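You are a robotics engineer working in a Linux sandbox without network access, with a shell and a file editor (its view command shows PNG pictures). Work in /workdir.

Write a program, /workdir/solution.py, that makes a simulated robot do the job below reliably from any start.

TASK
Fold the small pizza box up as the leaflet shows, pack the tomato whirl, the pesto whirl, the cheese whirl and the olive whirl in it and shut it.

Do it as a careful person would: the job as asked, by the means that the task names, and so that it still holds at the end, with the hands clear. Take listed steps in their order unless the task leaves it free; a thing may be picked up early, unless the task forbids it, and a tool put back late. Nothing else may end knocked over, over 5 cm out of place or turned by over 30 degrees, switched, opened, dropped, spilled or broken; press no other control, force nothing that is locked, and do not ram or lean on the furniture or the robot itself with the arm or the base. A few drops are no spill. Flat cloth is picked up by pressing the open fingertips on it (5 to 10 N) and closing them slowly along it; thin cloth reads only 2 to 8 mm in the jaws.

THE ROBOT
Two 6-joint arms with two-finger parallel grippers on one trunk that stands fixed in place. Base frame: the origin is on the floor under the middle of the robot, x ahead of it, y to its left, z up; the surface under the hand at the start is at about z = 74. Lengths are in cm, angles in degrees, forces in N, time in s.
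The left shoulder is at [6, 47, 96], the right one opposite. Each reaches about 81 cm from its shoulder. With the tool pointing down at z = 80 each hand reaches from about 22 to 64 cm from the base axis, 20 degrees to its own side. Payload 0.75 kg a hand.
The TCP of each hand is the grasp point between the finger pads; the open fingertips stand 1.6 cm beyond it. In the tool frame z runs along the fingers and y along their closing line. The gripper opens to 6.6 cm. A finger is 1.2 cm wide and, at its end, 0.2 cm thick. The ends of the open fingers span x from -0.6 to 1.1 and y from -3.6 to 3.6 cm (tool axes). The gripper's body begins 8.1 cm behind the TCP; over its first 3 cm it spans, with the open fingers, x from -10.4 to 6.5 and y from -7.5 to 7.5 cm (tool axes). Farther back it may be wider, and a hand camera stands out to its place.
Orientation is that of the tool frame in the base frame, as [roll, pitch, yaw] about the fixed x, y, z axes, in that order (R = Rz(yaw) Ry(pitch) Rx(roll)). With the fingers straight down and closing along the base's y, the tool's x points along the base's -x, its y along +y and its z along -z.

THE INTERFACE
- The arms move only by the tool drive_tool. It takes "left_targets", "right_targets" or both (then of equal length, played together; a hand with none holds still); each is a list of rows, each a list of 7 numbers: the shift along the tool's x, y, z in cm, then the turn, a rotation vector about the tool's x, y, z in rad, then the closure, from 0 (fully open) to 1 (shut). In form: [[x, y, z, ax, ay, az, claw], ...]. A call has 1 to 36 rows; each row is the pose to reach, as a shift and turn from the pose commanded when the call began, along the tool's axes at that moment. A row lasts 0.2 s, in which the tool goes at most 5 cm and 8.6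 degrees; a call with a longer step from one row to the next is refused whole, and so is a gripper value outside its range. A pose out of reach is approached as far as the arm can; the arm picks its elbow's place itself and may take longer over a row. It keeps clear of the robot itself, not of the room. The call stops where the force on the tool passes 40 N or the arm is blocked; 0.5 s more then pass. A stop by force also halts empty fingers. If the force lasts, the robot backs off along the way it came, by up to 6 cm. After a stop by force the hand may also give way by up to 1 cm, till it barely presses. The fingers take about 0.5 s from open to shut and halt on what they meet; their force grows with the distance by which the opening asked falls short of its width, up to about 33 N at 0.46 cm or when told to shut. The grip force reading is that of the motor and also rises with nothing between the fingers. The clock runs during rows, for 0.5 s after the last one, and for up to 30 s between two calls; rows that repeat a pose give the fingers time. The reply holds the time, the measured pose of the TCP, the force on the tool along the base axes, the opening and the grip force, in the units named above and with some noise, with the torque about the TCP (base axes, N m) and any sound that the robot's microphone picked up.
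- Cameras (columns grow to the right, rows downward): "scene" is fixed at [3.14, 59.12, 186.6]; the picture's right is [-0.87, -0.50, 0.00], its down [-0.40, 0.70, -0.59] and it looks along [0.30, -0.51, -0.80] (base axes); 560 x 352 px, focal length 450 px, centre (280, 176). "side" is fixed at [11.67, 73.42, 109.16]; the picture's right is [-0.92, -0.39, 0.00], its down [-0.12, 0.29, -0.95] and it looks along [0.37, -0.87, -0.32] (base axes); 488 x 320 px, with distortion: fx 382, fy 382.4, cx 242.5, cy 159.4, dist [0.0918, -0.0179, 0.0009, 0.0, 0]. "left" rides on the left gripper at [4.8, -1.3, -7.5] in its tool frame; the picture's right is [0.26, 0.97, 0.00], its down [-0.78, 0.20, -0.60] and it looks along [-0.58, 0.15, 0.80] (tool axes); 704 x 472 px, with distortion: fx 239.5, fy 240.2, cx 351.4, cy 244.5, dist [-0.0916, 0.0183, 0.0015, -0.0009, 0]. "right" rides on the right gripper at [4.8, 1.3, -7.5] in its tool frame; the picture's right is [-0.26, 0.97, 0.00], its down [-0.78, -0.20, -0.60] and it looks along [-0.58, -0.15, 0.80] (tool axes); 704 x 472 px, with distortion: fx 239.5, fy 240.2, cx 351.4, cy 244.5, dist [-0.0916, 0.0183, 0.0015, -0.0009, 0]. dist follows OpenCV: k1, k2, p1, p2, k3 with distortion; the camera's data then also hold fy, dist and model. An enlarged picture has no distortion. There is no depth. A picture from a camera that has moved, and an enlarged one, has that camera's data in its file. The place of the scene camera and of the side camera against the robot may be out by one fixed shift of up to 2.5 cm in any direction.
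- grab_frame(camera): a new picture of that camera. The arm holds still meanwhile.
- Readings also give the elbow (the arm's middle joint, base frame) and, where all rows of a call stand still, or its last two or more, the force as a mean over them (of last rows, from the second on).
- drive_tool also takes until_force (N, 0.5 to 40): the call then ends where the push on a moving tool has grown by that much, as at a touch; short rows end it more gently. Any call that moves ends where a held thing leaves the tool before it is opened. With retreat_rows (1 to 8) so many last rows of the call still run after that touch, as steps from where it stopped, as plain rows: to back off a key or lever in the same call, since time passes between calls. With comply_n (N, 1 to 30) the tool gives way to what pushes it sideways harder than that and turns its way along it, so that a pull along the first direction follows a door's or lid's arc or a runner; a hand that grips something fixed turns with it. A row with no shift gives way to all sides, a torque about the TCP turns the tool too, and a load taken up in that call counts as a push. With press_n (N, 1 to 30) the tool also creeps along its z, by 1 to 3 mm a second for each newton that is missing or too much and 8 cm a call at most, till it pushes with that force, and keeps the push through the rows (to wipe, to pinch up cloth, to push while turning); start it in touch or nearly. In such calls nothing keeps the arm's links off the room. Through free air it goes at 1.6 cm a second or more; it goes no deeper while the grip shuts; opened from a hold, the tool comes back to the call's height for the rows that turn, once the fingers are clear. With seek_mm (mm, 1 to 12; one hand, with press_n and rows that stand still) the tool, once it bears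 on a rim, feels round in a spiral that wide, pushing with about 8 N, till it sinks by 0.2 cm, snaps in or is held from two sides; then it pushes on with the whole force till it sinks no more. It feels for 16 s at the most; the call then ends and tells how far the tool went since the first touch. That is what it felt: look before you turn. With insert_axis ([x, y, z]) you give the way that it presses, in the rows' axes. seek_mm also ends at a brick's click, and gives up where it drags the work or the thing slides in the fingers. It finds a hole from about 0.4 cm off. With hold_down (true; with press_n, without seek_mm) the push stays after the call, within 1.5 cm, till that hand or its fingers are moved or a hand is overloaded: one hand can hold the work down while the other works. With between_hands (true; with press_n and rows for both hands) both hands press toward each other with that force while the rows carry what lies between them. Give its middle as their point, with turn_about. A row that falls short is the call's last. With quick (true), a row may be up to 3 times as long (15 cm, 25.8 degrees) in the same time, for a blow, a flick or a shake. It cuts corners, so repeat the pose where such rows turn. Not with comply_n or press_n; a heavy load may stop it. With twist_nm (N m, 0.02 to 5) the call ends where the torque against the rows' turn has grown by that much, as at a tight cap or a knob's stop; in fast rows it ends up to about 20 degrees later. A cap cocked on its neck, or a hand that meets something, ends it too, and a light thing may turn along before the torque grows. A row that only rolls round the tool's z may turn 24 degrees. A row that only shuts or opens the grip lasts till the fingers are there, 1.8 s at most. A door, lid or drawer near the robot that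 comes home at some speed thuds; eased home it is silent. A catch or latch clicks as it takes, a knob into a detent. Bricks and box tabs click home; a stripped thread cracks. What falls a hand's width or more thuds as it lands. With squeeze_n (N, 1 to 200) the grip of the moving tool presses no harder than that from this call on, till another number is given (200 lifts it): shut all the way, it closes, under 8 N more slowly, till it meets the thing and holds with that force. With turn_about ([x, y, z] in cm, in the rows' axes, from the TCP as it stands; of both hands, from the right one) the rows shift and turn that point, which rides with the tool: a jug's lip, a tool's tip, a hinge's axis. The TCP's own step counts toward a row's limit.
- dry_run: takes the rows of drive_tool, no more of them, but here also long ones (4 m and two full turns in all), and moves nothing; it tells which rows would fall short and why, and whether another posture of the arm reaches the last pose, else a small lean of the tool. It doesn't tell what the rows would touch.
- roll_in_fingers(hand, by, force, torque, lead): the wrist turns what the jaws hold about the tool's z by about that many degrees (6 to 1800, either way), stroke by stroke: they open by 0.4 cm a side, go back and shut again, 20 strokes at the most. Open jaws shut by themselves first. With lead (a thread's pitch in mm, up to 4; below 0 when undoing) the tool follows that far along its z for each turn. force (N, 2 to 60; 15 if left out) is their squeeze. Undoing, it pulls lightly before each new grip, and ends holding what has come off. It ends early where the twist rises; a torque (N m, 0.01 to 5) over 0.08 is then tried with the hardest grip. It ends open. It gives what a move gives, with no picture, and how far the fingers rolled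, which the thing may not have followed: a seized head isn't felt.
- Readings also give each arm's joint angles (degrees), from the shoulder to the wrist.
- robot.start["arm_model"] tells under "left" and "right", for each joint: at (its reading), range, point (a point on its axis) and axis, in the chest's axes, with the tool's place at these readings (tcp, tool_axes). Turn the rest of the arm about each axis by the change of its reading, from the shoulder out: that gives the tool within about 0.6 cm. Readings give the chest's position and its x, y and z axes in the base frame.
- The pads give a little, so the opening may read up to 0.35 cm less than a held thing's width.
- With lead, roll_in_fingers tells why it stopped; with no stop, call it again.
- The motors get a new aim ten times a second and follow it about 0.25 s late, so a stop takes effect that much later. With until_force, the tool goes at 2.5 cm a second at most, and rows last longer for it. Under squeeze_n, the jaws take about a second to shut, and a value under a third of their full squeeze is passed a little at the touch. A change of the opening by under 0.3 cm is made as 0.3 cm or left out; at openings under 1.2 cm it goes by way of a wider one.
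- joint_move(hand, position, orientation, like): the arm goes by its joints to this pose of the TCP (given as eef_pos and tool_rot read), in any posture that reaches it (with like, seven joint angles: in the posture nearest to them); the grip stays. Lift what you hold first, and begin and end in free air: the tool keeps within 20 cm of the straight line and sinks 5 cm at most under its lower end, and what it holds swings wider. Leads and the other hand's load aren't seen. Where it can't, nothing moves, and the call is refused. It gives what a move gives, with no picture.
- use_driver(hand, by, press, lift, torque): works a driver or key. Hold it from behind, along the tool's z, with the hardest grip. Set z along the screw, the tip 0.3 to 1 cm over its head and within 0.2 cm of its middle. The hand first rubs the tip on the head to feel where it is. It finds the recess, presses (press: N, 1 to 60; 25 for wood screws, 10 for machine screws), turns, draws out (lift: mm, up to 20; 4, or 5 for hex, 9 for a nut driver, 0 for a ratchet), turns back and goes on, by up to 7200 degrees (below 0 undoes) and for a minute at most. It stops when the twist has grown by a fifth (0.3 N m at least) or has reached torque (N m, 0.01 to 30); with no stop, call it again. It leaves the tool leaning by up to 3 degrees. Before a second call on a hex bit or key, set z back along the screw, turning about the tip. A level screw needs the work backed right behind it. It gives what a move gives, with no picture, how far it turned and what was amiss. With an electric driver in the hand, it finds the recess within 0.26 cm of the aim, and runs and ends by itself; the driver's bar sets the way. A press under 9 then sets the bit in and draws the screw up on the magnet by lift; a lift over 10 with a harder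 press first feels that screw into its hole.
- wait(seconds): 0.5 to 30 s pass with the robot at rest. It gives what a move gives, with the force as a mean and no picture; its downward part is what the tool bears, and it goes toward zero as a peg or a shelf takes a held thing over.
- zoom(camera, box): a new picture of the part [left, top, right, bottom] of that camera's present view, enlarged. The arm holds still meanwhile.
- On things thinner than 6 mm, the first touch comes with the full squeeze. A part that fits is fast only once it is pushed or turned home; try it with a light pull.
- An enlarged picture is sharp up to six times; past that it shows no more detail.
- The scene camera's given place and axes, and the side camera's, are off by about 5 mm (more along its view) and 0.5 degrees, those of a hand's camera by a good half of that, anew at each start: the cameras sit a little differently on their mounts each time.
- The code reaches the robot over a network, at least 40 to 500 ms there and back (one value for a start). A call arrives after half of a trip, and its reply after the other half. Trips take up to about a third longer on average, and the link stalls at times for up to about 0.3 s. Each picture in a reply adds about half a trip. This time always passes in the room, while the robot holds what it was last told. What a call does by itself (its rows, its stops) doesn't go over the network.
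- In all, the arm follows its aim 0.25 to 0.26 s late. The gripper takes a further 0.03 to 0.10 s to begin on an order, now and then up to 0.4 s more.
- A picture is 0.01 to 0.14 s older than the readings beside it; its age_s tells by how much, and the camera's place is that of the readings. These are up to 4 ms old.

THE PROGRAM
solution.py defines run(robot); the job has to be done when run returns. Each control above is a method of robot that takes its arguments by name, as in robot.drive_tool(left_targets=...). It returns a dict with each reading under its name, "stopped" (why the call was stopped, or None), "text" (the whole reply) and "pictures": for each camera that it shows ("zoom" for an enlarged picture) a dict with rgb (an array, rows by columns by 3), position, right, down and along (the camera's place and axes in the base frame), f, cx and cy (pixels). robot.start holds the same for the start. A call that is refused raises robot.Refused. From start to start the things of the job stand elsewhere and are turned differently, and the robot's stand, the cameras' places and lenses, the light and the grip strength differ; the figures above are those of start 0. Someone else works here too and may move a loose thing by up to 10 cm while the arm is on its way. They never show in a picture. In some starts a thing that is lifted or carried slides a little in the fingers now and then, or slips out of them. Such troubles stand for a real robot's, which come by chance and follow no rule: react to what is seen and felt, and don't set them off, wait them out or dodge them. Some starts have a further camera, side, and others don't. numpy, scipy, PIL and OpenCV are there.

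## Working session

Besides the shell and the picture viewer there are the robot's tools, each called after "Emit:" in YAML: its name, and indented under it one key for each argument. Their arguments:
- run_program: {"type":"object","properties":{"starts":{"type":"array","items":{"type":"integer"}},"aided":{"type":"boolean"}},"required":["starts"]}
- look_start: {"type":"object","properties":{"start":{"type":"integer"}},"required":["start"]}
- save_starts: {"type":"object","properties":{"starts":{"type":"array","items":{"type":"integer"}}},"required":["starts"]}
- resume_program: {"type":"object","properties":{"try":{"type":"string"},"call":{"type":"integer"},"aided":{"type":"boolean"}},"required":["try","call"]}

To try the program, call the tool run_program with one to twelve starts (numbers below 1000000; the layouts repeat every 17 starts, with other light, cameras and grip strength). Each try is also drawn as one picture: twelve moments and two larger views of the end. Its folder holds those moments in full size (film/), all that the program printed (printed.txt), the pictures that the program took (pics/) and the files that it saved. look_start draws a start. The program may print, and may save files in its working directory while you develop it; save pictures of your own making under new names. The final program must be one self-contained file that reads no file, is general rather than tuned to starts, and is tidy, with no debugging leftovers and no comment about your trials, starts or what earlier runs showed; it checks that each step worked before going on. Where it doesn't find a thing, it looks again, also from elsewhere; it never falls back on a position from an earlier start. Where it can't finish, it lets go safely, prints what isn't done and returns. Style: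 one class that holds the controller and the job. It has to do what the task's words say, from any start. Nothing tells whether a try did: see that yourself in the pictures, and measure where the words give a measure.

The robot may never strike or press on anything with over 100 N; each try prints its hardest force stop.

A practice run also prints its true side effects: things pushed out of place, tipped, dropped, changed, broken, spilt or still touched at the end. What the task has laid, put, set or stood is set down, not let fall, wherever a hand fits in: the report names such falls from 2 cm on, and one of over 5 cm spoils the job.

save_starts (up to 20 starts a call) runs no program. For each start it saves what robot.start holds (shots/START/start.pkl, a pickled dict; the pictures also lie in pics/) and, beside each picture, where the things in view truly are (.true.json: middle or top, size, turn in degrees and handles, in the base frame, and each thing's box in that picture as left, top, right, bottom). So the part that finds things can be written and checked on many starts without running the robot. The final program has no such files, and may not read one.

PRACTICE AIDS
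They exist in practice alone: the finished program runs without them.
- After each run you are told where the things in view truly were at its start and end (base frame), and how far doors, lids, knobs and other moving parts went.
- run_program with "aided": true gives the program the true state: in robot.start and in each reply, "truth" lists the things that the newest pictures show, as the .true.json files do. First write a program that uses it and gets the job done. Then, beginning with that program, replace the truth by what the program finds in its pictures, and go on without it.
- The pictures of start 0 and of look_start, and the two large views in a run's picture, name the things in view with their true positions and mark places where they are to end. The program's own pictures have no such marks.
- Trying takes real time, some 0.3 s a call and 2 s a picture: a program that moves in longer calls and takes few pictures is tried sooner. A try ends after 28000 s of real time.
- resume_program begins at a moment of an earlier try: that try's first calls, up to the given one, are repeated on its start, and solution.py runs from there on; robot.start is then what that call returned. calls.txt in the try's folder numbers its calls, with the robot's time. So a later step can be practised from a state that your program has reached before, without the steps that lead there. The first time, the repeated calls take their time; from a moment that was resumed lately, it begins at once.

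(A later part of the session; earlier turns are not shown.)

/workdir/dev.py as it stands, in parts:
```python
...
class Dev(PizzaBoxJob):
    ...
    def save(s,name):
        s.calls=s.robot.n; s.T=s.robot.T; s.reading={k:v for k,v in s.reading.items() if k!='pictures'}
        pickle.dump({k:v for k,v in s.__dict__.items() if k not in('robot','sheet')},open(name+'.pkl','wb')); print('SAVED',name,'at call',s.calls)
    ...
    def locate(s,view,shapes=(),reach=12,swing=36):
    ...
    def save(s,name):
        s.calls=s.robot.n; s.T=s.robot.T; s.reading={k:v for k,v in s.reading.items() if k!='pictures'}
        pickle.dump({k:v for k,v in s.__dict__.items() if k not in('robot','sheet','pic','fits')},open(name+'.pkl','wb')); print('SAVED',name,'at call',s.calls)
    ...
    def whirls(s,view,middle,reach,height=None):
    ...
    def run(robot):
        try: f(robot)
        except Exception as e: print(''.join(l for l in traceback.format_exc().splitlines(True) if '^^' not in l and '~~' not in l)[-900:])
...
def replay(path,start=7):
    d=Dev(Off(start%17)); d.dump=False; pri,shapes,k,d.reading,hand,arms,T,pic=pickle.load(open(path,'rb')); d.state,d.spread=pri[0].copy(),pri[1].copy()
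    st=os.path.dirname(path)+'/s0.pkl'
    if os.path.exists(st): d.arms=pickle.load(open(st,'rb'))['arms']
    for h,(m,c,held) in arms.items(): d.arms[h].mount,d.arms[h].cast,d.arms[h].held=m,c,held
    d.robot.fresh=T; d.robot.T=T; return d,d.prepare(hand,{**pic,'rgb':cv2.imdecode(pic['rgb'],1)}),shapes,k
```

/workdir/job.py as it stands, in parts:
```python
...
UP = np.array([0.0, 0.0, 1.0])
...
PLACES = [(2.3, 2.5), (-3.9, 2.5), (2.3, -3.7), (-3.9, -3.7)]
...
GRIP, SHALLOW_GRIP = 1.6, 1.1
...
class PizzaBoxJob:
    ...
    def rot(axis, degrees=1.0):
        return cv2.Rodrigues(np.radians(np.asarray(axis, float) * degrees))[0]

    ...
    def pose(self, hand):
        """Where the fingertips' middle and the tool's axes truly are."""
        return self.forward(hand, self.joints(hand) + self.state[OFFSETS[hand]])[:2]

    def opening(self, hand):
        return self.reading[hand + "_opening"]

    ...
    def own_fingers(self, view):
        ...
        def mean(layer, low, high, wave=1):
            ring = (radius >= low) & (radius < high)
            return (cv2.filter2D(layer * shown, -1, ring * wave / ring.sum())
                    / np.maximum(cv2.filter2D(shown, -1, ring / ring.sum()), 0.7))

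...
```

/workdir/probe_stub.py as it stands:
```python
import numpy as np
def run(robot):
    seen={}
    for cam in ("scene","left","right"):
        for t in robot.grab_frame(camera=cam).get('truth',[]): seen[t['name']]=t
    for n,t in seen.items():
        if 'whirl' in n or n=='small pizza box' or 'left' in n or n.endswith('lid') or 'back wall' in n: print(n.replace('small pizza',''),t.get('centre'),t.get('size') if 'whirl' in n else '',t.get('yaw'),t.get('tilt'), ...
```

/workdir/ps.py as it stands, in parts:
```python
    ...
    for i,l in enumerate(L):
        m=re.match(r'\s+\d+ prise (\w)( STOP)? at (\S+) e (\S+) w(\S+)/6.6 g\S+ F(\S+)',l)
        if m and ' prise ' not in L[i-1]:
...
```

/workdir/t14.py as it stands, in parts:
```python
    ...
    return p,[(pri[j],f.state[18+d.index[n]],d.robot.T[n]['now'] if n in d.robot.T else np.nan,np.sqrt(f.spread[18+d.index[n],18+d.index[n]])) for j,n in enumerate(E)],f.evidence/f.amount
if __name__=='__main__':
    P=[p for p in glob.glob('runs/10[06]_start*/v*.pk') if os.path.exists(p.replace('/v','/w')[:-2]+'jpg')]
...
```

```bash
cd /workdir && cat > wp.py <<'E'
import pickle,glob,sys,numpy as np
from job import *
np.set_printoptions(suppress=True,precision=1,linewidth=200)
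rows=[]
for f in sorted(sum([glob.glob(f'runs/{r}_start*/s10.pkl') for r in sys.argv[1:]],[])):
    try: d=pickle.load(open(f,'rb'))
    except Exception as e: print(f,e); continue
    T=d['T']; b=T['box']; R=PizzaBoxJob.rot(UP,b['yaw'])
    W=np.array([(np.array(t['centre'])-b['centre'])@R for k,t in T.items() if 'whirl' in k])[:,:2]
    o=[W[np.linalg.norm(W-p,axis=1).argmin()] for p in PLACES]
    e=(d['state'][12:15]-b['centre'])@R
    rows.append(np.ravel(o)); print(f[5:-8].ljust(14),np.ravel(o),'  boxerr',e[:2])
rows=np.array(rows); print('mean',rows.mean(0)); np.set_printoptions(precision=2); print('sd',rows.std(0)); print('min',rows.min(0)); print('max',rows.max(0))
E
python3 wp.py 091 097 100 107
```

```text
091_start28    [ 2.3  2.5 -4.1  2.4  2.  -3.7 -4.2 -4.1]   boxerr [-0.3  0.4]
091_start33    [ 2.3  2.4 -4.   2.6  2.3 -3.5 -4.2 -4.1]   boxerr [-0.2 -0.2]
091_start34    [ 2.   2.6 -4.1  2.3  1.7 -3.5 -4.8 -4.1]   boxerr [-0.4  0.6]
091_start35    [ 2.5  2.5 -4.1  2.5  1.8 -3.3 -4.4 -3.9]   boxerr [-0.4 -0.5]
091_start36    [ 2.4  1.9 -4.3  2.4  1.7 -3.6 -4.4 -4. ]   boxerr [-0.7  0.4]
091_start39    [ 2.2  2.3 -4.2  2.6  2.3 -4.1 -4.3 -3.9]   boxerr [ 0.8 -0.1]
091_start42    [ 2.1  2.6 -4.   2.5  1.9 -3.7 -4.6 -3.8]   boxerr [-0.9  0.4]
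091_start44    [ 2.   2.3 -4.2  2.3  2.  -4.  -4.6 -4.6]   boxerr [-0.8  0.4]
091_start46    [2.1 2.4 2.1 2.4 2.1 2.4 2.1 2.4]   boxerr [0.1 0.2]
091_start47    [ 2.   2.2 -4.5  2.4  2.2 -4.3 -4.8 -4.4]   boxerr [0.3 0.5]
091_start48    [ 2.3  2.4 -4.1  2.6  2.  -3.5 -4.5 -4.4]   boxerr [-0.3  0.3]
091_start49    [ 1.9  2.4 -4.1  2.5  1.8 -3.8 -4.7 -4. ]   boxerr [-0.5  0.1]
097_start110   [ 2.3  2.4 -4.1  2.6  2.  -3.7 -4.6 -4. ]   boxerr [-0.7  0.6]
097_start111   [ 1.9  2.3 -4.1  2.4  2.2 -4.3 -4.9 -4.6]   boxerr [ 0.5 -0.3]
097_start112   [ 1.9  2.3 -4.5  2.7  1.7 -3.6 -4.7 -3.9]   boxerr [-0.5  0.5]
097_start113   [ 1.8  2.2 -3.9  2.5  2.4 -3.8 -4.  -3.9]   boxerr [-0. -0.]
097_start114   [ 2.3  2.2 -4.7  2.   1.4 -3.5 -4.6 -4.6]   boxerr [0.1 0.6]
097_start115   [ 1.9  2.5 -4.6  2.6  2.1 -4.2 -5.  -4.3]   boxerr [0.2 0.5]
097_start116   [ 2.2  2.3 -4.3  2.4  1.9 -3.8 -4.6 -4.2]   boxerr [-0.3  0.1]
097_start117   [ 2.1  2.5 -4.2  2.4  1.5 -3.5 -4.7 -4.3]   boxerr [-0.6  0.2]
100_start100   [ 2.3  2.1 -4.   2.4  1.9 -3.5 -4.3 -4.2]   boxerr [-0.6  0.1]
100_start118   [ 2.   2.1 -4.2  2.1  2.1 -4.  -4.1 -4.1]   boxerr [-0.3 -0.2]
100_start119   [ 2.   2.3 -4.1  2.2  1.7 -4.1 -4.9 -4.5]   boxerr [-0.5  0.4]
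100_start120   [ 2.   2.  -4.2  2.2  2.  -3.5 -4.1 -4. ]   boxerr [-0.7 -0.4]
100_start121   [ 2.2  2.3 -4.7  2.4  1.7 -3.6 -4.7 -4.2]   boxerr [-0.4  0.2]
100_start122   [ 1.9  2.3 -4.5  2.3  1.6 -3.8 -4.5 -4.5]   boxerr [-0.4  0.3]
100_start123   [ 2.3  2.4 -4.3  2.5  2.1 -4.  -4.4 -4. ]   boxerr [-1.   0.4]
100_start124   [ 2.   2.5 -4.2  2.9  2.  -3.1 -4.2 -3.9]   boxerr [ 0.3 -0. ]
100_start125   [ 2.   2.6 -4.3  2.5  1.7 -3.6 -4.8 -4.2]   boxerr [0.3 0.9]
100_start126   [ 2.2  2.6 -4.   2.6  1.9 -3.4 -4.4 -3.7]   boxerr [-0.3  0. ]
100_start127   [ 2.   2.2 -4.2  2.1  1.8 -3.9 -4.4 -4.2]   boxerr [-0.9  0.1]
100_start151   [ 1.8  2.3 -4.8  2.6  1.8 -4.1 -4.7 -4.1]   boxerr [-0.6  0.1]
107_start240   [ 2.5  2.2 -4.2  2.1  2.  -3.9 -4.8 -3.7]   boxerr [-0.4  0.4]
107_start241   [ 1.8  2.5 -4.5  2.9  2.1 -3.4 -4.3 -3.9]   boxerr [-0.6  0.5]
107_start242   [ 2.   2.4 -4.2  2.3  1.7 -3.7 -4.3 -3.8]   boxerr [-1.4  0.3]
107_start243   [ 2.5  2.  -4.4  2.7  2.1 -3.9 -4.4 -3.9]   boxerr [ 0.4 -0.1]
107_start244   [ 2.1  2.  -4.6  2.1  1.8 -4.4 -4.7 -4.3]   boxerr [0.2 0.7]
107_start245   [ 2.   2.5 -4.1  2.6  1.8 -3.3 -4.4 -3.7]   boxerr [-0.3  0.1]
107_start246   [ 2.1  2.3 -4.3  2.5  1.9 -3.8 -4.3 -4. ]   boxerr [-0.7  0.6]
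107_start247   [ 2.   2.2 -4.4  2.6  2.  -3.8 -4.6 -4.3]   boxerr [ 0.3 -0.2]
107_start248   [ 2.   2.2 -4.3  2.5  2.  -3.9 -4.4 -4. ]   boxerr [-0.6  0.3]
107_start249   [ 1.9  2.3 -4.2  2.3  1.9 -3.8 -4.3 -4. ]   boxerr [-0.2  0. ]
107_start250   [ 2.3  2.  -4.6  2.1  1.5 -3.6 -4.4 -4.3]   boxerr [0.  0.4]
107_start251   [ 2.   2.3 -4.4  2.2  1.9 -4.4 -5.1 -4.4]   boxerr [0.2 0.5]
mean [ 2.1  2.3 -4.1  2.4  1.9 -3.6 -4.4 -4. ]
sd [0.18 0.18 0.98 0.21 0.21 0.96 1.02 1.  ]
min [ 1.8   1.9  -4.76  1.98  1.44 -4.43 -5.08 -4.62]
max [2.5  2.64 2.14 2.9  2.4  2.36 2.14 2.36]
```

```bash
cd /workdir && cp probe_stub.py solution.py
```

```text
(no output)
```

Emit:
resume_program:
  try: "108_start261"
  call: 718
  aided: true

```text
start 261: the program ran to its end; ended at 1516 s after 3 calls; force stops 0; side effects: wj box back is still touched; wj box lid is still touched; wj box flap is still touched; picture: runs/110_start261/film.png
truly, at the start (base frame, cm): small pizza box middle [41.1, 9.7, 74.1], turned 151.0 degrees; tomato whirl middle [28.7, -32.3, 75.5], turned -98.0 degrees; small pizza box inside top [41.1, 9.5, 74.3], turned 151.0 degrees; pesto whirl middle [27.5, -40.8, 75.5], turned -28.0 degrees; cheese whirl middle [37.2, -33.5, 75.5], turned 42.0 degrees; olive whirl middle [36.0, -42.0, 75.5], turned 112.0 degrees; small pizza box lid middle [30.5, -9.5, 74.1], turned to 0.0 degrees (shut 90.0, open 0.0); small pizza box right lid wing middle [21.9, -5.1, 74.1], turned to 0.0 degrees (shut 90.0, open 0.0); small pizza box back wall middle [35.7, -0.1, 74.1], turned to -0.0 degrees (shut 90.0, open 0.0); small pizza box right back ear middle [26.4, 5.1, 74.1], turned to 0.0 degrees (shut 90.0, open 0.0); small pizza box left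 lid wing middle [38.8, -14.5, 74.1], turned to 0.0 degrees (shut 90.0, open 0.0); small pizza box lid flap middle [25.5, -18.4, 74.1], turned to 0.0 degrees (shut 90.0, open 0.0); small pizza box left back ear middle [45.1, -5.3, 74.1], turned to 0.0 degrees (shut 90.0, open 0.0); small pizza box right side middle [31.8, 14.9, 74.1], turned to -0.0 degrees (shut 90.0, open 0.0); small baking tray middle [32.4, -37.2, 74.5], turned -98.0 degrees; small pizza box left side middle [50.5, 4.5, 74.1], turned to -0.0 degrees (shut 90.0, open 0.0)
truly, at the end (base frame, cm): small pizza box middle [35.3, 6.7, 74.1], turned -179.0 degrees; pesto whirl middle [40.5, 4.5, 75.4], turned -25.0 degrees; cheese whirl middle [33.7, 10.5, 75.4], turned 18.0 degrees; olive whirl middle [39.8, 11.1, 75.4], turned 119.0 degrees; small pizza box wall top middle [35.2, 15.1, 79.3], turned to 86.6 degrees (shut 90.0, open 0.0); small pizza box lid flap middle [35.2, 13.7, 81.2], turned to 106.3 degrees (shut 90.0, open 0.0); small pizza box front wall middle [35.2, 15.4, 76.7], turned to 89.4 degrees (shut 90.0, open 0.0); small pizza box inner wall middle [35.2, 14.7, 76.8], turned to 92.6 degrees (shut 90.0, open 0.0); small pizza box back wall middle [35.5, -2.0, 76.7], turned to 89.8 degrees (shut 90.0, open 0.0); small pizza box lid middle [35.4, 5.9, 81.3], turned to 75.6 degrees (shut 90.0, open 0.0); small pizza box right back ear middle [30.1, -1.5, 76.7], turned to 92.9 degrees (shut 90.0, open 0.0); small pizza box left lid wing middle [42.9, 6.9, 79.5], turned to 94.7 degrees (shut 90.0, open 0.0); small pizza box right lid wing middle [27.6, 6.7, 79.5], turned to 88.5 degrees (shut 90.0, open 0.0); small pizza box left side middle [43.5, 6.8, 76.7], turned to 89.0 degrees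 (shut 90.0, open 0.0); small pizza box right side middle [27.2, 6.6, 76.7], turned to 89.0 degrees (shut 90.0, open 0.0); pizza box leaflet middle [71.0, -14.1, 87.3], turned -96.0 degrees
truly, parts that move: small pizza box lid turns from 90 (shut) to 0 (open) degrees: 0 at the start, -0.9 to 76.5 on the way, 75.6 at the end; small pizza box right lid wing turns from 90 (shut) to 0 (open) degrees: 0 at the start, 0 to 88.5 on the way, 88.5 at the end; small pizza box back wall turns from 90 (shut) to 0 (open) degrees: -0 at the start, -0 to 90.6 on the way, 89.8 at the end; small pizza box right back ear turns from 90 (shut) to 0 (open) degrees: 0 at the start, 0 to 92.9 on the way, 92.9 at the end; small pizza box left lid wing turns from 90 (shut) to 0 (open) degrees: 0 at the start, 0 to 95 on the way, 94.7 at the end; small pizza box lid flap turns from 90 (shut) to 0 (open) degrees: 0 at the start, 0 to 122.4 on the way, 106.3 at the end; small pizza box left back ear turns from 90 (shut) to 0 (open) degrees: 0 at the start, 0 to 93.4 on the way, 93.4 at the end; small pizza box right side turns from 90 (shut) to 0 (open) degrees: -0 at the start, -0 to 89.1 on the way, 89 at the end
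 box [35.3, 6.7, 74.1]  -179.0 0 None
tomato whirl [33.3, 4.3, 75.4] [5.2, 5.1, 2.2] -59.0 0 None
pesto whirl [40.5, 4.5, 75.4] [5.2, 5.1, 2.2] -26.0 0 None
cheese whirl [33.7, 10.5, 75.4] [5.2, 5.1, 2.2] 18.0 0 None
olive whirl [39.8, 11.1, 75.4] [5.2, 5.1, 2.2] 119.0 0 None
 box back wall [35.5, -2.0, 76.7]  None None 89.8
 box lid [35.4, 5.9, 81.3]  None None 75.6
 box left back ear [40.8, -1.4, 76.7]  None None 93.4
 box left lid wing [42.9, 6.9, 79.5]  None None 94.7
 box left side [43.5, 6.8, 76.7]  None None 89.0
```

Emit:
resume_program:
  try: "108_start261"
  call: 720
  aided: true

```text
start 261: the program ran to its end; ended at 1519 s after 3 calls; force stops 0; side effects: wj box lid is still touched; picture: runs/111_start261/film.png
truly, at the start (base frame, cm): small pizza box middle [41.1, 9.7, 74.1], turned 151.0 degrees; tomato whirl middle [28.7, -32.3, 75.5], turned -98.0 degrees; small pizza box inside top [41.1, 9.5, 74.3], turned 151.0 degrees; pesto whirl middle [27.5, -40.8, 75.5], turned -28.0 degrees; cheese whirl middle [37.2, -33.5, 75.5], turned 42.0 degrees; olive whirl middle [36.0, -42.0, 75.5], turned 112.0 degrees; small pizza box lid middle [30.5, -9.5, 74.1], turned to 0.0 degrees (shut 90.0, open 0.0); small pizza box right lid wing middle [21.9, -5.1, 74.1], turned to 0.0 degrees (shut 90.0, open 0.0); small pizza box back wall middle [35.7, -0.1, 74.1], turned to -0.0 degrees (shut 90.0, open 0.0); small pizza box right back ear middle [26.4, 5.1, 74.1], turned to 0.0 degrees (shut 90.0, open 0.0); small pizza box left lid wing middle [38.8, -14.5, 74.1], turned to 0.0 degrees (shut 90.0, open 0.0); small pizza box lid flap middle [25.5, -18.4, 74.1], turned to 0.0 degrees (shut 90.0, open 0.0); small pizza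 box left back ear middle [45.1, -5.3, 74.1], turned to 0.0 degrees (shut 90.0, open 0.0); small pizza box right side middle [31.8, 14.9, 74.1], turned to -0.0 degrees (shut 90.0, open 0.0); small baking tray middle [32.4, -37.2, 74.5], turned -98.0 degrees; small pizza box left side middle [50.5, 4.5, 74.1], turned to -0.0 degrees (shut 90.0, open 0.0)
truly, at the end (base frame, cm): small pizza box middle [35.4, 6.8, 74.1], turned -179.0 degrees; small pizza box back wall middle [35.5, -1.9, 76.7], turned to 90.6 degrees (shut 90.0, open 0.0); small pizza box lid middle [35.4, 6.1, 81.3], turned to 75.1 degrees (shut 90.0, open 0.0); small pizza box lid flap middle [35.2, 14.2, 81.2], turned to 97.0 degrees (shut 90.0, open 0.0); small pizza box wall top middle [35.2, 15.1, 79.3], turned to 86.6 degrees (shut 90.0, open 0.0); small pizza box front wall middle [35.2, 15.4, 76.7], turned to 89.4 degrees (shut 90.0, open 0.0); small pizza box inner wall middle [35.2, 14.7, 76.8], turned to 92.6 degrees (shut 90.0, open 0.0); small pizza box left lid wing middle [42.9, 7.0, 79.4], turned to 94.7 degrees (shut 90.0, open 0.0); small pizza box right lid wing middle [27.6, 6.8, 79.4], turned to 88.5 degrees (shut 90.0, open 0.0); small pizza box left side middle [43.6, 6.9, 76.7], turned to 89.0 degrees (shut 90.0, open 0.0); small pizza box right side middle [27.2, 6.6, 76.7], turned to 89.0 degrees (shut 90.0, open 0.0); pizza box leaflet middle [71.0, -14.1, 87.3], turned -96.0 degrees; small baking tray middle [32.4, -37.2, 74.5], turned -98.0 degrees
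truly, parts that move: small pizza box lid turns from 90 (shut) to 0 (open) degrees: 0 at the start, 0 to 76 on the way, 75.1 at the end; small pizza box right lid wing turns from 90 (shut) to 0 (open) degrees: 0 at the start, 0 to 88.5 on the way, 88.5 at the end; small pizza box back wall turns from 90 (shut) to 0 (open) degrees: -0 at the start, -0 to 90.6 on the way, 90.6 at the end; small pizza box right back ear turns from 90 (shut) to 0 (open) degrees: 0 at the start, 0 to 0 on the way, 0 at the end; small pizza box left lid wing turns from 90 (shut) to 0 (open) degrees: 0 at the start, 0 to 94.7 on the way, 94.7 at the end; small pizza box lid flap turns from 90 (shut) to 0 (open) degrees: 0 at the start, 0 to 107.5 on the way, 97 at the end; small pizza box left back ear turns from 90 (shut) to 0 (open) degrees: 0 at the start, 0 to 0 on the way, 0 at the end; small pizza box right side turns from 90 (shut) to 0 (open) degrees: -0 at the start, -0 to 89 on the way, 89 at the end
 box [35.4, 6.8, 74.1]  -179.0 0 None
cheese whirl [33.7, 10.6, 75.4] [5.2, 5.1, 2.2] 18.0 0 None
olive whirl [39.8, 11.2, 75.4] [5.2, 5.1, 2.2] 119.0 0 None
 box back wall [35.5, -1.9, 76.7]  None None 90.6
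 box lid [35.4, 6.1, 81.3]  None None 75.1
 box left lid wing [42.9, 7.0, 79.4]  None None 94.7
 box left side [43.6, 6.9, 76.7]  None None 89.0
```

Emit:
resume_program:
  try: "108_start261"
  call: 723
  aided: true

```text
start 261: the program ran to its end; ended at 1526 s after 3 calls; force stops 0; side effects: wj whirl1 broken; wj box lid is still touched; wj whirl1 does not stay where it was left; picture: runs/112_start261/film.png
truly, at the start (base frame, cm): small pizza box middle [41.1, 9.7, 74.1], turned 151.0 degrees; tomato whirl middle [28.7, -32.3, 75.5], turned -98.0 degrees; small pizza box inside top [41.1, 9.5, 74.3], turned 151.0 degrees; pesto whirl middle [27.5, -40.8, 75.5], turned -28.0 degrees; cheese whirl middle [37.2, -33.5, 75.5], turned 42.0 degrees; olive whirl middle [36.0, -42.0, 75.5], turned 112.0 degrees; small pizza box lid middle [30.5, -9.5, 74.1], turned to 0.0 degrees (shut 90.0, open 0.0); small pizza box right lid wing middle [21.9, -5.1, 74.1], turned to 0.0 degrees (shut 90.0, open 0.0); small pizza box back wall middle [35.7, -0.1, 74.1], turned to -0.0 degrees (shut 90.0, open 0.0); small pizza box right back ear middle [26.4, 5.1, 74.1], turned to 0.0 degrees (shut 90.0, open 0.0); small pizza box left lid wing middle [38.8, -14.5, 74.1], turned to 0.0 degrees (shut 90.0, open 0.0); small pizza box lid flap middle [25.5, -18.4, 74.1], turned to 0.0 degrees (shut 90.0, open 0.0); small pizza box left back ear middle [45.1, -5.3, 74.1], turned to 0.0 degrees (shut 90.0, open 0.0); small pizza box right side middle [31.8, 14.9, 74.1], turned to -0.0 degrees (shut 90.0, open 0.0); small baking tray middle [32.4, -37.2, 74.5], turned -98.0 degrees; small pizza box left side middle [50.5, 4.5, 74.1], turned to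 -0.0 degrees (shut 90.0, open 0.0)
truly, at the end (base frame, cm): small pizza box wall top middle [35.3, 15.4, 79.3], turned to 86.6 degrees (shut 90.0, open 0.0); small pizza box lid flap middle [35.3, 14.7, 76.9], turned to 90.4 degrees (shut 90.0, open 0.0); small pizza box inner wall middle [35.3, 15.0, 76.8], turned to 92.6 degrees (shut 90.0, open 0.0); small pizza box front wall middle [35.3, 15.7, 76.7], turned to 89.4 degrees (shut 90.0, open 0.0); small pizza box back wall middle [35.5, -1.6, 76.7], turned to 90.8 degrees (shut 90.0, open 0.0); small pizza box lid middle [35.4, 6.6, 79.1], turned to 90.0 degrees (shut 90.0, open 0.0); small pizza box right lid wing middle [27.7, 6.8, 77.2], turned to 88.5 degrees (shut 90.0, open 0.0); small pizza box left lid wing middle [43.2, 7.0, 77.2], turned to 87.9 degrees (shut 90.0, open 0.0); small pizza box right side middle [27.2, 6.9, 76.7], turned to 89.4 degrees (shut 90.0, open 0.0); small pizza box left side middle [43.6, 7.1, 76.7], turned to 89.4 degrees (shut 90.0, open 0.0); pizza box leaflet middle [71.0, -14.1, 87.3], turned -96.0 degrees; small baking tray middle [32.4, -37.2, 74.5], turned -98.0 degrees
truly, parts that move: small pizza box lid turns from 90 (shut) to 0 (open) degrees: 0 at the start, 0 to 90 on the way, 90 at the end; small pizza box right lid wing turns from 90 (shut) to 0 (open) degrees: 0 at the start, 0 to 88.5 on the way, 88.5 at the end; small pizza box back wall turns from 90 (shut) to 0 (open) degrees: -0 at the start, -0 to 90.9 on the way, 90.8 at the end; small pizza box right back ear turns from 90 (shut) to 0 (open) degrees: 0 at the start, 0 to 0 on the way, 0 at the end; small pizza box left lid wing turns from 90 (shut) to 0 (open) degrees: 0 at the start, 0 to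 94.7 on the way, 87.9 at the end; small pizza box lid flap turns from 90 (shut) to 0 (open) degrees: 0 at the start, 0 to 107.5 on the way, 90.4 at the end; small pizza box left back ear turns from 90 (shut) to 0 (open) degrees: 0 at the start, 0 to 0 on the way, 0 at the end; small pizza box right side turns from 90 (shut) to 0 (open) degrees: -0 at the start, -0 to 89.4 on the way, 89.4 at the end
 box [35.4, 7.0, 74.1]  -179.0 0 None
cheese whirl [33.7, 10.8, 75.4] [5.2, 5.1, 2.2] 18.0 0 None
olive whirl [39.8, 11.4, 75.4] [5.2, 5.1, 2.2] 119.0 0 None
 box back wall [35.5, -1.6, 76.7]  None None 90.8
 box lid [35.4, 6.6, 79.1]  None None 89.9
 box left lid wing [43.2, 7.0, 77.2]  None None 87.9
 box left side [43.6, 7.1, 76.7]  None None 89.3
```

```bash
cd /workdir && cp old/sol_108.py solution.py; sed -n '/== 9 /,/== 10 /p' runs/107_start251/log.txt | cut -c1-150 | tail -48
```

```text
   638 put r at -3.9,2.3,7.4 e 0.1,-0.2,-0.1 w4.9/0.0 g3 F13,21,-5 | 
   639 lower_in r at 2.3,2.6,7.3 e 0.0,0.1,-0.2 w4.9/0.0 g3 F12,22,-3 | 
 640 look r ok 57/120  box 35.1,6.0,180 e(-0.3,-0.5,-1) 
   642 set_down r at 2.3,2.7,0.8 e 0.0,0.2,-0.1 w4.9/0.0 g3 F-4,-8,5 | 
   643 set_down r at 2.1,2.5,12.0 e -0.2,-0.0,0.1 w6.4/6.6 g0 F-2,-1,-7 | 
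 645 look r ok 53/117  box 35.1,6.1,180 e(-0.3,-0.4,-1) rbe=92/92 lbe=92/94
 645 whirls tom 0.86 [-0.6 -0.6]
 648 whirls che 1.06 [-1.2 -0.6] | pes 1.05 [-1.  -0.3] | oli 0.94 [-1.2 -0.4]
 650 whirls pes 1.05 [-1.1 -0.6] | che 0.92 [-1.4 -1. ] | oli 0.80 [-1.2 -0.5]
 652 whirls pes 0.99 [-1.2 -0.7] | che 0.76 [-1.5 -1. ]
   654 pick r at 7.6,47.6,0.9 e 0.3,-0.1,-0.1 w6.4/6.6 g0 F3,-2,4 | 
   655 pick r at 7.5,47.6,0.9 e 0.3,-0.1,-0.1 w4.9/0.0 g4 F2,0,4 | 
   656 pick r at 6.8,47.5,5.3 e -0.5,-0.2,0.1 w4.9/0.0 g3 F-1,1,-11 | 
   658 put r at -4.1,2.6,7.5 e -0.1,0.1,-0.0 w4.9/0.0 g3 F14,22,-2 | 
   659 lower_in r at -4.0,2.6,7.4 e -0.1,0.1,-0.1 w4.9/0.0 g3 F14,24,-4 | 
 660 look r ok 27/76  box 35.2,6.1,180 e(-0.2,-0.4,-1) 
   664 set_down r at -3.8,2.6,0.9 e 0.1,0.1,-0.0 w4.9/0.0 g3 F-1,-2,5 | 
   665 set_down r at -3.8,2.5,11.7 e 0.1,-0.0,-0.2 w6.4/6.6 g0 F0,-2,-7 | @=35.7,6.4,180
 667 look r ok 51/116  box 35.4,6.0,180 e(-0.3,-0.4,-0) rbe=92/92 lbe=92/94
 667 whirls tom 0.84 [-0.7 -0.5] | pes 0.78 [-0.6 -0.6]
   669 settle r at 5.1,45.2,25.1 e 0.4,-0.2,0.1 w6.4/6.6 g0 F12,4,-1 | rw=89
 670 whirls che 1.07 [-1.1 -0.6] | oli 0.94 [-1.1 -0.4]
 672 whirls che 1.09 [-1.1 -0.8]
 674 whirls che 1.04 [-1.1 -1. ]
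   677 pick r at -4.1,44.2,0.9 e 0.0,0.3,-0.1 w6.4/6.6 g0 F-1,-0,4 | 
   678 pick r at -4.0,44.3,0.7 e 0.1,0.3,-0.3 w4.8/0.0 g3 F-1,0,3 | 
   679 pick r at -4.6,44.2,5.3 e -0.4,0.2,0.1 w4.8/0.0 g2 F-1,1,-8 | 
   680 put r at -4.2,-3.6,7.5 e -0.2,0.1,-0.0 w4.8/0.0 g3 F6,9,-6 | 
   681 lower_in r at 2.1,-3.6,7.4 e -0.2,0.1,-0.1 w4.8/0.0 g3 F10,23,-4 | 
 682 look r ok 31/76  box 35.5,6.0,180 e(-0.2,-0.4,-0) 
   686 set_down r at 2.3,-3.6,1.1 e -0.0,0.1,0.2 w4.8/0.0 g2 F1,3,3 | 
   687 set_down r at 2.4,-3.5,11.7 e 0.1,0.2,-0.2 w6.4/6.6 g0 F0,-1,-6 | @=35.4,6.5,181
 689 look r ok 56/122  box 35.2,6.0,180 e(-0.2,-0.5,-1) rbe=92/92 lbe=92/94
 689 whirls che 0.90 [-0.3 -0.9] | tom 0.86 [-0.5 -0.7] | pes 0.81 [-0.6 -0.7]
 692 whirls oli 0.95 [-1.  -0.6]
 694 whirls oli 0.90 [-1.3 -0.9]
 697 whirls oli 0.80 [-1.1 -1.1]
   699 pick r at 0.3,51.9,0.9 e 0.3,0.1,-0.1 w6.4/6.6 g0 F2,-1,4 | 
   700 pick r at 0.3,51.9,0.8 e 0.4,0.1,-0.2 w4.7/0.0 g4 F-0,0,4 | 
   701 pick r at -0.2,51.9,5.3 e -0.2,0.1,0.1 w4.7/0.0 g4 F-1,0,-8 | 
   703 put r at -4.2,-3.6,7.2 e -0.2,0.1,-0.3 w4.7/0.0 g4 F12,24,-4 | 
   704 lower_in r at -4.0,-3.7,7.3 e -0.1,0.0,-0.2 w4.7/0.0 g4 F7,12,-5 | 
 705 look r ok 18/52 [18, -4] box 35.3,6.1,180 e(-0.1,-0.4,-1) 
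   708 set_down r at -4.1,-3.7,1.3 e -0.2,-0.0,0.4 w4.7/0.0 g4 F-8,-18,8 | 
   709 set_down r at -3.9,-4.0,11.7 e 0.0,-0.3,-0.2 w6.4/6.6 g0 F0,-1,-7 | 
 711 look r ok 52/118  box 35.2,6.0,180 e(-0.2,-0.5,-1) rbe=92/92 lbe=92/94
 711 whirls che 0.92 [-0.3 -0.8] | tom 0.85 [-0.5 -0.7] | pes 0.79 [-0.5 -0.7] | oli 0.76 [-0.5 -0.8]
== 10 pack the whirls: ok t=1300 | rbe=92 ba=30 rw=89 rs=89 lbe=94 lw=92 fl=57 ls=89 rfe=90 lfe=90 fr=89 to=86 in=93 @=35.4,6.5,181
```

```bash
cd /workdir && cat faulty.py; cat go; cat ed.py
```

```text
import sys
sys.path.insert(0,'/workdir')
from dev import *
class Faulty(Dev):
    """Each fault is thrown once, to try the way back."""
    def once(s,k):
        if k in s.faults: s.faults.remove(k); print('FAULT',k,s.robot.n); return True
    def tuck_flap(s):
        if s.once('lowered'): raise RuntimeError('injected')
        super().tuck_flap()
    def on_flap(s,lid,slant,*a):
        if slant==183 and lid>73 and s.once('tuck'): raise RuntimeError('injected')
        return super().on_flap(lid,slant,*a)
    def over_hinge(s,lid,back_off=0.):
        if sys._getframe(1).f_code.co_name=='lower_lid' and lid==52 and s.once('early'): raise RuntimeError('injected')
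        if sys._getframe(1).f_code.co_name=='tuck_flap' and s.in_box(s.pose('left')[0])[2]>10.5 and s.in_box(s.pose('left')[0])[1]>-11.5 and s.once('press'): raise RuntimeError('injected')
        return super().over_hinge(lid,back_off)
@guard
def run(robot):
    h=int(abs(robot.start['left_eef_pos'][0]*100)+abs(robot.start['right_eef_pos'][1]*100))
    d=Faulty(robot)
    d.faults=[{'early','tuck'},{'lowered','press'},{'tuck','press'},{'lowered','tuck'}][h%4]; print('FAULTS',sorted(d.faults))
    d.do(0,99)
#!/bin/sh
# ./go a b [run/state] : write a dev solution that does steps a..b
cd /workdir; sh build.sh; python3 -c "import dev" || exit 1
cat > solution.py <<E
import sys
sys.path.insert(0,'/workdir')
from dev import *
@guard
def run(robot):
    d=Dev(robot${3:+,'$3.pkl'})
    $4
    d.do($1,$2)
E
[ -n "$3" ] && python3 -c "import pickle;print('call',pickle.load(open('/workdir/runs/$3.pkl','rb'))['calls'])"
true
def sub(f,a,b,n=1):
    f='/workdir/'+f; s=open(f).read(); assert s.count(a)>=1,(f,a); assert n==0 or s.count(a)==n,(f,a,s.count(a)); open(f,'w').write(s.replace(a,b))
def swap(f,start,end,new):
    f='/workdir/'+f; s=open(f).read(); i=s.index(start); j=s.index(end,i+1); open(f,'w').write(s[:i]+new+s[j:])
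```

```bash
cd /workdir && sed -n '120,140p' dev.py; grep -n "def take" -A22 p3_see.py; grep -n "def prepare" -A32 p3_see.py; grep -n "def from_above" -A14 p3_see.py; grep -n "def look(" -A16 p3_see.py; grep -n "held" p*.py
```

```text
    d=Dev(Off(start%17)); d.dump=False; pri,shapes,k,d.reading,hand,arms,T,pic=pickle.load(open(path,'rb')); d.state,d.spread=pri[0].copy(),pri[1].copy()
    st=os.path.dirname(path)+'/s0.pkl'
    if os.path.exists(st): d.arms=pickle.load(open(st,'rb'))['arms']
    for h,(m,c,held) in arms.items(): d.arms[h].mount,d.arms[h].cast,d.arms[h].held=m,c,held
    d.robot.fresh=T; d.robot.T=T; return d,d.prepare(hand,{**pic,'rgb':cv2.imdecode(pic['rgb'],1)}),shapes,k
3:    def take(self, hand):
4-        """A new picture of a hand's camera. The clearest view of the open fingers tells how the camera sits."""
5-        arm, picture = self.arms[hand], self.robot.grab_frame(camera=hand)["pictures"][hand]
6-        if arm.trust < 0.85 and self.opening(hand) > OPEN - 0.2:
7-            arm.trust, arm.mount = max((arm.trust, arm.mount), self.find_mount(self.prepare(hand, picture)),
8-                                       key=lambda fit: fit[0])
9-        return self.prepare(hand, picture)
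10-
11-    def prepare(self, hand, picture):
12-        """A picture's colours and its camera's place on the tool."""
13-        joints = self.joints(hand)
14-        tip, frame = self.forward(hand, joints)[:2]
15-        axes = Rotation.from_matrix(np.array([picture[key] for key in ("right", "down", "along")]).T).as_matrix()
16-        logs = np.log(cv2.GaussianBlur(picture["rgb"].astype(np.float32), (0, 0), 0.7) + 6)
17-        view = SimpleNamespace(
18-            hand=hand, joints=joints, rgb=picture["rgb"], gap=self.opening(hand), size=np.array(logs.shape[1::-1]),
19-            seat=(np.array(picture["position"]) - tip) @ frame + TIP, sight=frame.T @ axes,
20-            focal=np.array([picture["f"], picture.get("fy") or picture["f"]]),
21-            centre=np.array([picture["cx"], picture["cy"]], float),
22-            lens=np.zeros(5) if picture.get("dist") is None else np.array(picture["dist"], float),
23-            light=logs.mean(2), warm=logs[..., 0] - logs[..., 2])
24-        arm = self.arms[hand]
25-        if arm.cast is None:
11:    def prepare(self, hand, picture):
12-        """A picture's colours and its camera's place on the tool."""
13-        joints = self.joints(hand)
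14-        tip, frame = self.forward(hand, joints)[:2]
15-        axes = Rotation.from_matrix(np.array([picture[key] for key in ("right", "down", "along")]).T).as_matrix()
16-        logs = np.log(cv2.GaussianBlur(picture["rgb"].astype(np.float32), (0, 0), 0.7) + 6)
17-        view = SimpleNamespace(
18-            hand=hand, joints=joints, rgb=picture["rgb"], gap=self.opening(hand), size=np.array(logs.shape[1::-1]),
19-            seat=(np.array(picture["position"]) - tip) @ frame + TIP, sight=frame.T @ axes,
20-            focal=np.array([picture["f"], picture.get("fy") or picture["f"]]),
21-            centre=np.array([picture["cx"], picture["cy"]], float),
22-            lens=np.zeros(5) if picture.get("dist") is None else np.array(picture["dist"], float),
23-            light=logs.mean(2), warm=logs[..., 0] - logs[..., 2])
24-        arm = self.arms[hand]
25-        if arm.cast is None:
26-            arm.cast = np.clip(np.median(view.warm[-60:, np.r_[:90, -90:0]]), -0.15, 0.15)
27-        view.warm -= arm.cast
28-        view.card = np.clip((view.warm - np.interp(view.light, np.log([190, 230]), [0.12, 0.03])) / 0.1, 0, 1)
29-        view.fingers = self.own_fingers(view)
30-        view.free = 1 - cv2.dilate(self.dark_parts(view) | view.fingers, np.ones((7, 7)))
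31-        glare = np.interp(view.light, np.log([222, 236]), [0, 1])
32-        view.layers = np.dstack([view.light, view.warm, np.maximum(view.card, glare), view.free]).astype(np.float32)
33-        return view
34-
35-    @staticmethod
36-    def dark_parts(view):
37-        """Broad, dark and colourless patches: the arms and the tray."""
38-        dark = ((np.abs(cv2.blur(view.warm, (3, 3))) < 0.17) & (view.light < np.log(95))).astype(np.uint8)
39-        dark = cv2.morphologyEx(dark, cv2.MORPH_OPEN, np.ones((3, 3)))
40-        dark = cv2.morphologyEx(dark, cv2.MORPH_CLOSE, np.ones((5, 5)))
41-        count, patches = cv2.connectedComponents(dark)
42-        broad = np.zeros(count, np.uint8)
43-        broad[np.unique(patches[cv2.morphologyEx(dark, cv2.MORPH_OPEN, np.ones((15, 15))) > 0])] = 1
322:    def from_above(self, view, middle, reach, height, pitch):
323-        """A picture laid on a level plane: the plane's points, their log colours, and which ones are in view."""
324-        grid = np.arange(-reach, reach + 0.01, pitch)
325-        plane = np.stack(np.broadcast_arrays(middle[0] + grid[:, None], middle[1] + grid, height), -1)
326-        pixels = self.project(view, self.camera(view, self.state), plane)
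327-        logs = np.log(self.sample(cv2.GaussianBlur(view.rgb.astype(np.float32), (0, 0), 0.7), pixels) + 6)
328-        return plane, logs, self.sample(1.0 - view.fingers, pixels) > 0.99
329-
330-    def whirls(self, view, middle, reach, height=None):
331-        """The whirls around a point, best first: round, golden things with a rim and a spiral."""
332-        height = height or self.state[PLACE][2] + TRAY + WHIRL_HEIGHT
333-        plane, logs, shown = self.from_above(view, middle, reach + 4, height, 0.15)
334-        shown = cv2.erode(shown.astype(np.float32), np.ones((5, 5)))
335-        x, y = np.mgrid[-28:29, -28:29] * 0.15
336-        radius, bearing = np.hypot(x, y), np.arctan2(y, x)
283:    def look(self, hand, shapes=()):
284-        if not self.locate(self.take(hand), shapes):
285-            raise RuntimeError("the box isn't where it was expected")
286-
287-    def overlook(self, hand, x, y):
288-        """A picture from high above a point, with the camera looking nearly straight down."""
289-        self.travel(hand, self.goal(np.array([x, y, self.state[PLACE][2] + 25]), self.pointing(0, 25, 180), OPEN), 3)
290-        return self.take(hand)
291-
292-    def find_box(self, swing, shapes=()):
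293-        """Look for the box from one place after another, and give the picture that shows it."""
294-        for x, y in LOOKOUTS["left"]:
295-            view = self.overlook("left", x, y)
296-            if self.locate(view, shapes, 27, swing):
297-                return view
298-        raise RuntimeError("the box isn't to be seen")
299-
p1_arm.py:13:            gap=OPEN, mount=np.zeros(6), trust=0, cast=None, held=None)
p1_arm.py:188:                raise RuntimeError(f"the {hand} hand is held back")
p3_see.py:53:        held = self.arms[view.hand].held
p3_see.py:54:        if held is not None:
p3_see.py:55:            cv2.fillConvexPoly(mask, cv2.convexHull(np.round(self.project(view, camera, held)).astype(np.int32)), 1)
p4_job.py:194:        held = self.move(hand, *landing, step=0.4, turn=2) and self.move(hand, *pinch, squeeze_n=9 + 3 * flat)
p4_job.py:195:        job.press = press if held else max(press - 2, 11)
p4_job.py:201:            if not held or (flat and self.opening(hand) < min(width - 0.45, widest + 0.1)):
p4_job.py:209:            held = self.move(hand, *goals, turn=3, carrying=True, squeeze_n=9)
p5_pack.py:72:        held = self.move("right", *goals, carrying=True, **options) and self.opening("right") > 4.2
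p5_pack.py:73:        self.dropped |= not held
p5_pack.py:74:        return held
p5_pack.py:101:        self.arms["right"].held = np.vstack([ring + (depth + 0.3) * UP, ring + (depth - 2.5) * UP]) @ grip.frame + TIP
p5_pack.py:164:            self.arms["right"].held = None
```

```bash
cd /workdir && cat > inhand.py <<'E'
import sys,re,glob,pickle
from dev import *
from multiprocessing import Pool
def one(run):
    out=[]
    if not os.path.exists(run+'/s10.pkl'): return out
    L=open(run+'/log.txt').read().split('== 9 ')[1].split('== 10 ')[0].split('\n')
    S=pickle.load(open(run+'/s10.pkl','rb')); T=S['T']; b=T['box']; R=PizzaBoxJob.rot(UP,b['yaw'])
    W=np.array([(np.array(t['centre'])-b['centre'])@R for k,t in T.items() if 'whirl' in k])[:,:2]
    for i,l in enumerate(L):
        if ' look r' in l and 'lower_in' in L[i-1]:
            sd=[m for m in L[i+1:i+5] if 'set_down' in m]
            if not sd: continue
            at=np.array(re.search(r'at (\S+)',sd[0])[1].split(','),float); n=int(l.split()[0])
            d,view,shapes,k=replay(f'{run}/v{n:03d}.pk'); o=sys.stdout; sys.stdout=open(os.devnull,'w')
            PizzaBoxJob.locate(d,view); d.arms['right'].held=None; view.fingers=d.own_fingers(view)
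            tip,F=d.pose('right'); lean=np.degrees(np.arccos(-F[2,2])); j=np.linalg.norm(np.array(PLACES)-at[:2],axis=1).argmin()
            ws=PizzaBoxJob.whirls(d,view,tip,3,tip[2]+GRIP); sys.stdout=o
            w=W[np.linalg.norm(W-at[:2],axis=1).argmin()]
            off=(ws[0].top-tip)@d.rot(UP,d.yaw) if ws else np.full(3,np.nan)
            out.append([int(run.split('start')[1]),n,j,lean,ws[0].score if ws else 0,*off[:2],*(w-at[:2]),*(w-PLACES[j]),at[2],d.opening('right')])
            if run.endswith(('251','240')): cv2.imwrite(f'pics/ih_{run[-3:]}_{j}.png',view.rgb[:,:,::-1])
    return out
if __name__=='__main__':
    runs=sorted(sum([glob.glob(f'/workdir/runs/{r}_start*') for r in sys.argv[1:]],[]))
    A=np.array(sum(Pool(6).map(one,runs),[])); np.save('inhand.npy',A)
    print(len(A),'found',np.isfinite(A[:,5]).sum()); print(A[-24:])
E
nproc; time python3 inhand.py 097 100 107 2>&1 | tail -30
```

```text
2
Traceback (most recent call last):
  File "/workdir/inhand.py", line 16, in one
    PizzaBoxJob.locate(d,view); d.arms['right'].held=None; view.fingers=d.own_fingers(view)
    ~~~~~~~~~~~~~~~~~~^^^^^^^^
  File "/workdir/job.py", line 724, in locate
    fits.append((moved, self.fit(view, self.candidates(view, reach, swing) if moved else ())))
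                        ~~~~~~~~^^^^^^^^^^^^^^^^^^^^^^^^^^^^^^^^^^^^^^^^^^^^^^^^^^^^^^^^^^^^
  File "/workdir/dev.py", line 46, in fit
    f=super().fit(view,starts); s.fits.append(f); return f
                                ^^^^^^
AttributeError: 'Dev' object has no attribute 'fits'. Did you mean: 'fit'?
"""

The above exception was the direct cause of the following exception:

Traceback (most recent call last):
  File "/workdir/inhand.py", line 26, in <module>
    A=np.array(sum(Pool(6).map(one,runs),[])); np.save('inhand.npy',A)
                   ~~~~~~~~~~~^^^^^^^^^^
AttributeError: 'Dev' object has no attribute 'fits'
real	0m1.063s
user	0m1.460s
sys	0m0.198s
```

```bash
cd /workdir && sed -i 's/PizzaBoxJob.locate(d,view);/d.fits=[]; PizzaBoxJob.locate(d,view);/; s/Pool(6)/Pool(2)/' inhand.py && time python3 inhand.py 097 100 107 2>&1 | tail -30
```

```text
48 found 42
[[246.   786.     0.     0.57   0.76  -0.08  -0.16  -0.3   -0.2   -0.2   -0.2    0.9    4.84]
 [246.   809.     1.     9.73   0.72  -0.28  -0.12  -0.3   -0.1   -0.4    0.     1.     4.92]
 [246.   829.     2.    19.9    0.7   -0.94  -0.37  -0.2   -0.3   -0.4   -0.1    0.8    4.96]
 [246.   848.     3.    24.57   0.6   -0.26  -0.47  -0.2   -0.3   -0.4   -0.3    1.3    4.84]
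 [247.   576.     0.     5.05   0.69  -0.1   -0.39  -0.24  -0.37  -0.34  -0.27   0.8    4.92]
 [247.   599.     1.     9.68   0.66   0.1    0.02  -0.45   0.02  -0.55   0.12   0.9    4.88]
 [247.   622.     2.    19.93   0.6    0.47   0.52  -0.03  -0.17  -0.33  -0.07   1.1    5.  ]
 [247.   643.     3.    24.64   0.      nan    nan  -0.63  -0.48  -0.73  -0.58   1.3    4.88]
 [248.   584.     0.     5.01   0.67  -0.07  -0.14  -0.36  -0.24  -0.26  -0.34   1.     4.95]
 [248.   604.     1.     9.73   0.7   -0.42  -0.45  -0.46  -0.03  -0.36  -0.03   1.     4.92]
 [248.   624.     2.    19.99   0.69  -0.91  -0.09   0.03  -0.14  -0.27  -0.24   1.     5.07]
 [248.   643.     3.    29.57   0.55  -0.13  -0.27  -0.37  -0.22  -0.47  -0.32   1.3    4.86]
 [249.   814.     0.     0.64   0.74  -0.26  -0.18  -0.24  -0.27  -0.44  -0.17   1.     4.96]
 [249.   837.     1.     9.83   0.7   -0.29   0.13  -0.24   0.03  -0.34  -0.17   1.2    4.93]
 [249.   860.     2.    20.     0.73  -0.82  -0.01  -0.33   0.03  -0.43  -0.07   1.1    5.01]
 [249.   879.     3.    25.01   0.58  -0.1   -0.12  -0.13  -0.18  -0.43  -0.28   1.4    4.91]
 [250.   622.     0.     9.97   0.67  -0.22  -0.42  -0.03  -0.48  -0.03  -0.48   0.8    4.82]
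 [250.   641.     1.    20.04   0.69  -1.    -0.39  -0.73  -0.44  -0.73  -0.44   1.     4.68]
 [250.   666.     2.    24.89   0.68  -0.56   0.22  -0.42   0.15  -0.82   0.15   1.4    5.01]
 [250.   685.     3.    30.12   0.      nan    nan  -0.25  -0.25  -0.45  -0.55   1.9    4.9 ]
 [251.   640.     0.     5.04   0.64  -0.23  -0.14  -0.26  -0.44  -0.26  -0.24   0.8    4.88]
 [251.   660.     1.    10.2    0.7   -0.47  -0.07  -0.56  -0.42  -0.46  -0.32   0.9    4.88]
 [251.   682.     2.    20.27   0.81  -1.08  -0.52  -0.38  -0.83  -0.38  -0.73   1.1    4.79]
 [251.   705.     3.    24.93   0.      nan    nan  -0.98  -0.71  -1.18  -0.71   1.3    4.71]]
real	0m6.653s
user	0m10.566s
sys	0m0.163s
```

```bash
cd /workdir && python3 -c "
import cv2,numpy as np
im=[cv2.resize(cv2.imread(f'pics/ih_{r}_{j}.png'),None,fx=.55,fy=.55,interpolation=cv2.INTER_AREA) for r in (240,251) for j in range(4)]
cv2.imwrite('pics/m.png',np.vstack([np.hstack(im[:4]),np.hstack(im[4:])]))
A=np.load('inhand.npy'); np.set_printoptions(suppress=True,precision=2)
for j in range(4):
    B=A[A[:,2]==j]; print(j,'lean',B[:,3].mean().round(),'dev from hand',B[:,7:9].mean(0),B[:,7:9].std(0),'from place',B[:,9:11].mean(0),B[:,9:11].std(0),'z',B[:,11].mean().round(2))
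d=-(A[:,7]+A[:,8])/1.414; print('corr lean',np.corrcoef(d,A[:,3])[0,1],'opening',np.corrcoef(d,A[:,12])[0,1],np.polyfit(A[:,12],d,1))
k=np.isfinite(A[:,5]); print('corr inhand',np.corrcoef(d[k],-(A[k,5]+A[k,6]))[0,1])
"
```

```text
0 lean 4.0 dev from hand [-0.15 -0.26] [0.2  0.15] from place [-0.2  -0.26] [0.21 0.17] z 0.96
1 lean 12.0 dev from hand [-0.45 -0.19] [0.16 0.24] from place [-0.45 -0.09] [0.15 0.26] z 0.93
2 lean 21.0 dev from hand [-0.22 -0.16] [0.22 0.33] from place [-0.41 -0.12] [0.17 0.33] z 1.09
3 lean 27.0 dev from hand [-0.41 -0.28] [0.22 0.24] from place [-0.6  -0.32] [0.24 0.23] z 1.33
corr lean 0.16537834930742853 opening -0.6429427219983901 [-2.17 11.01]
corr inhand 0.47559942094244395
```

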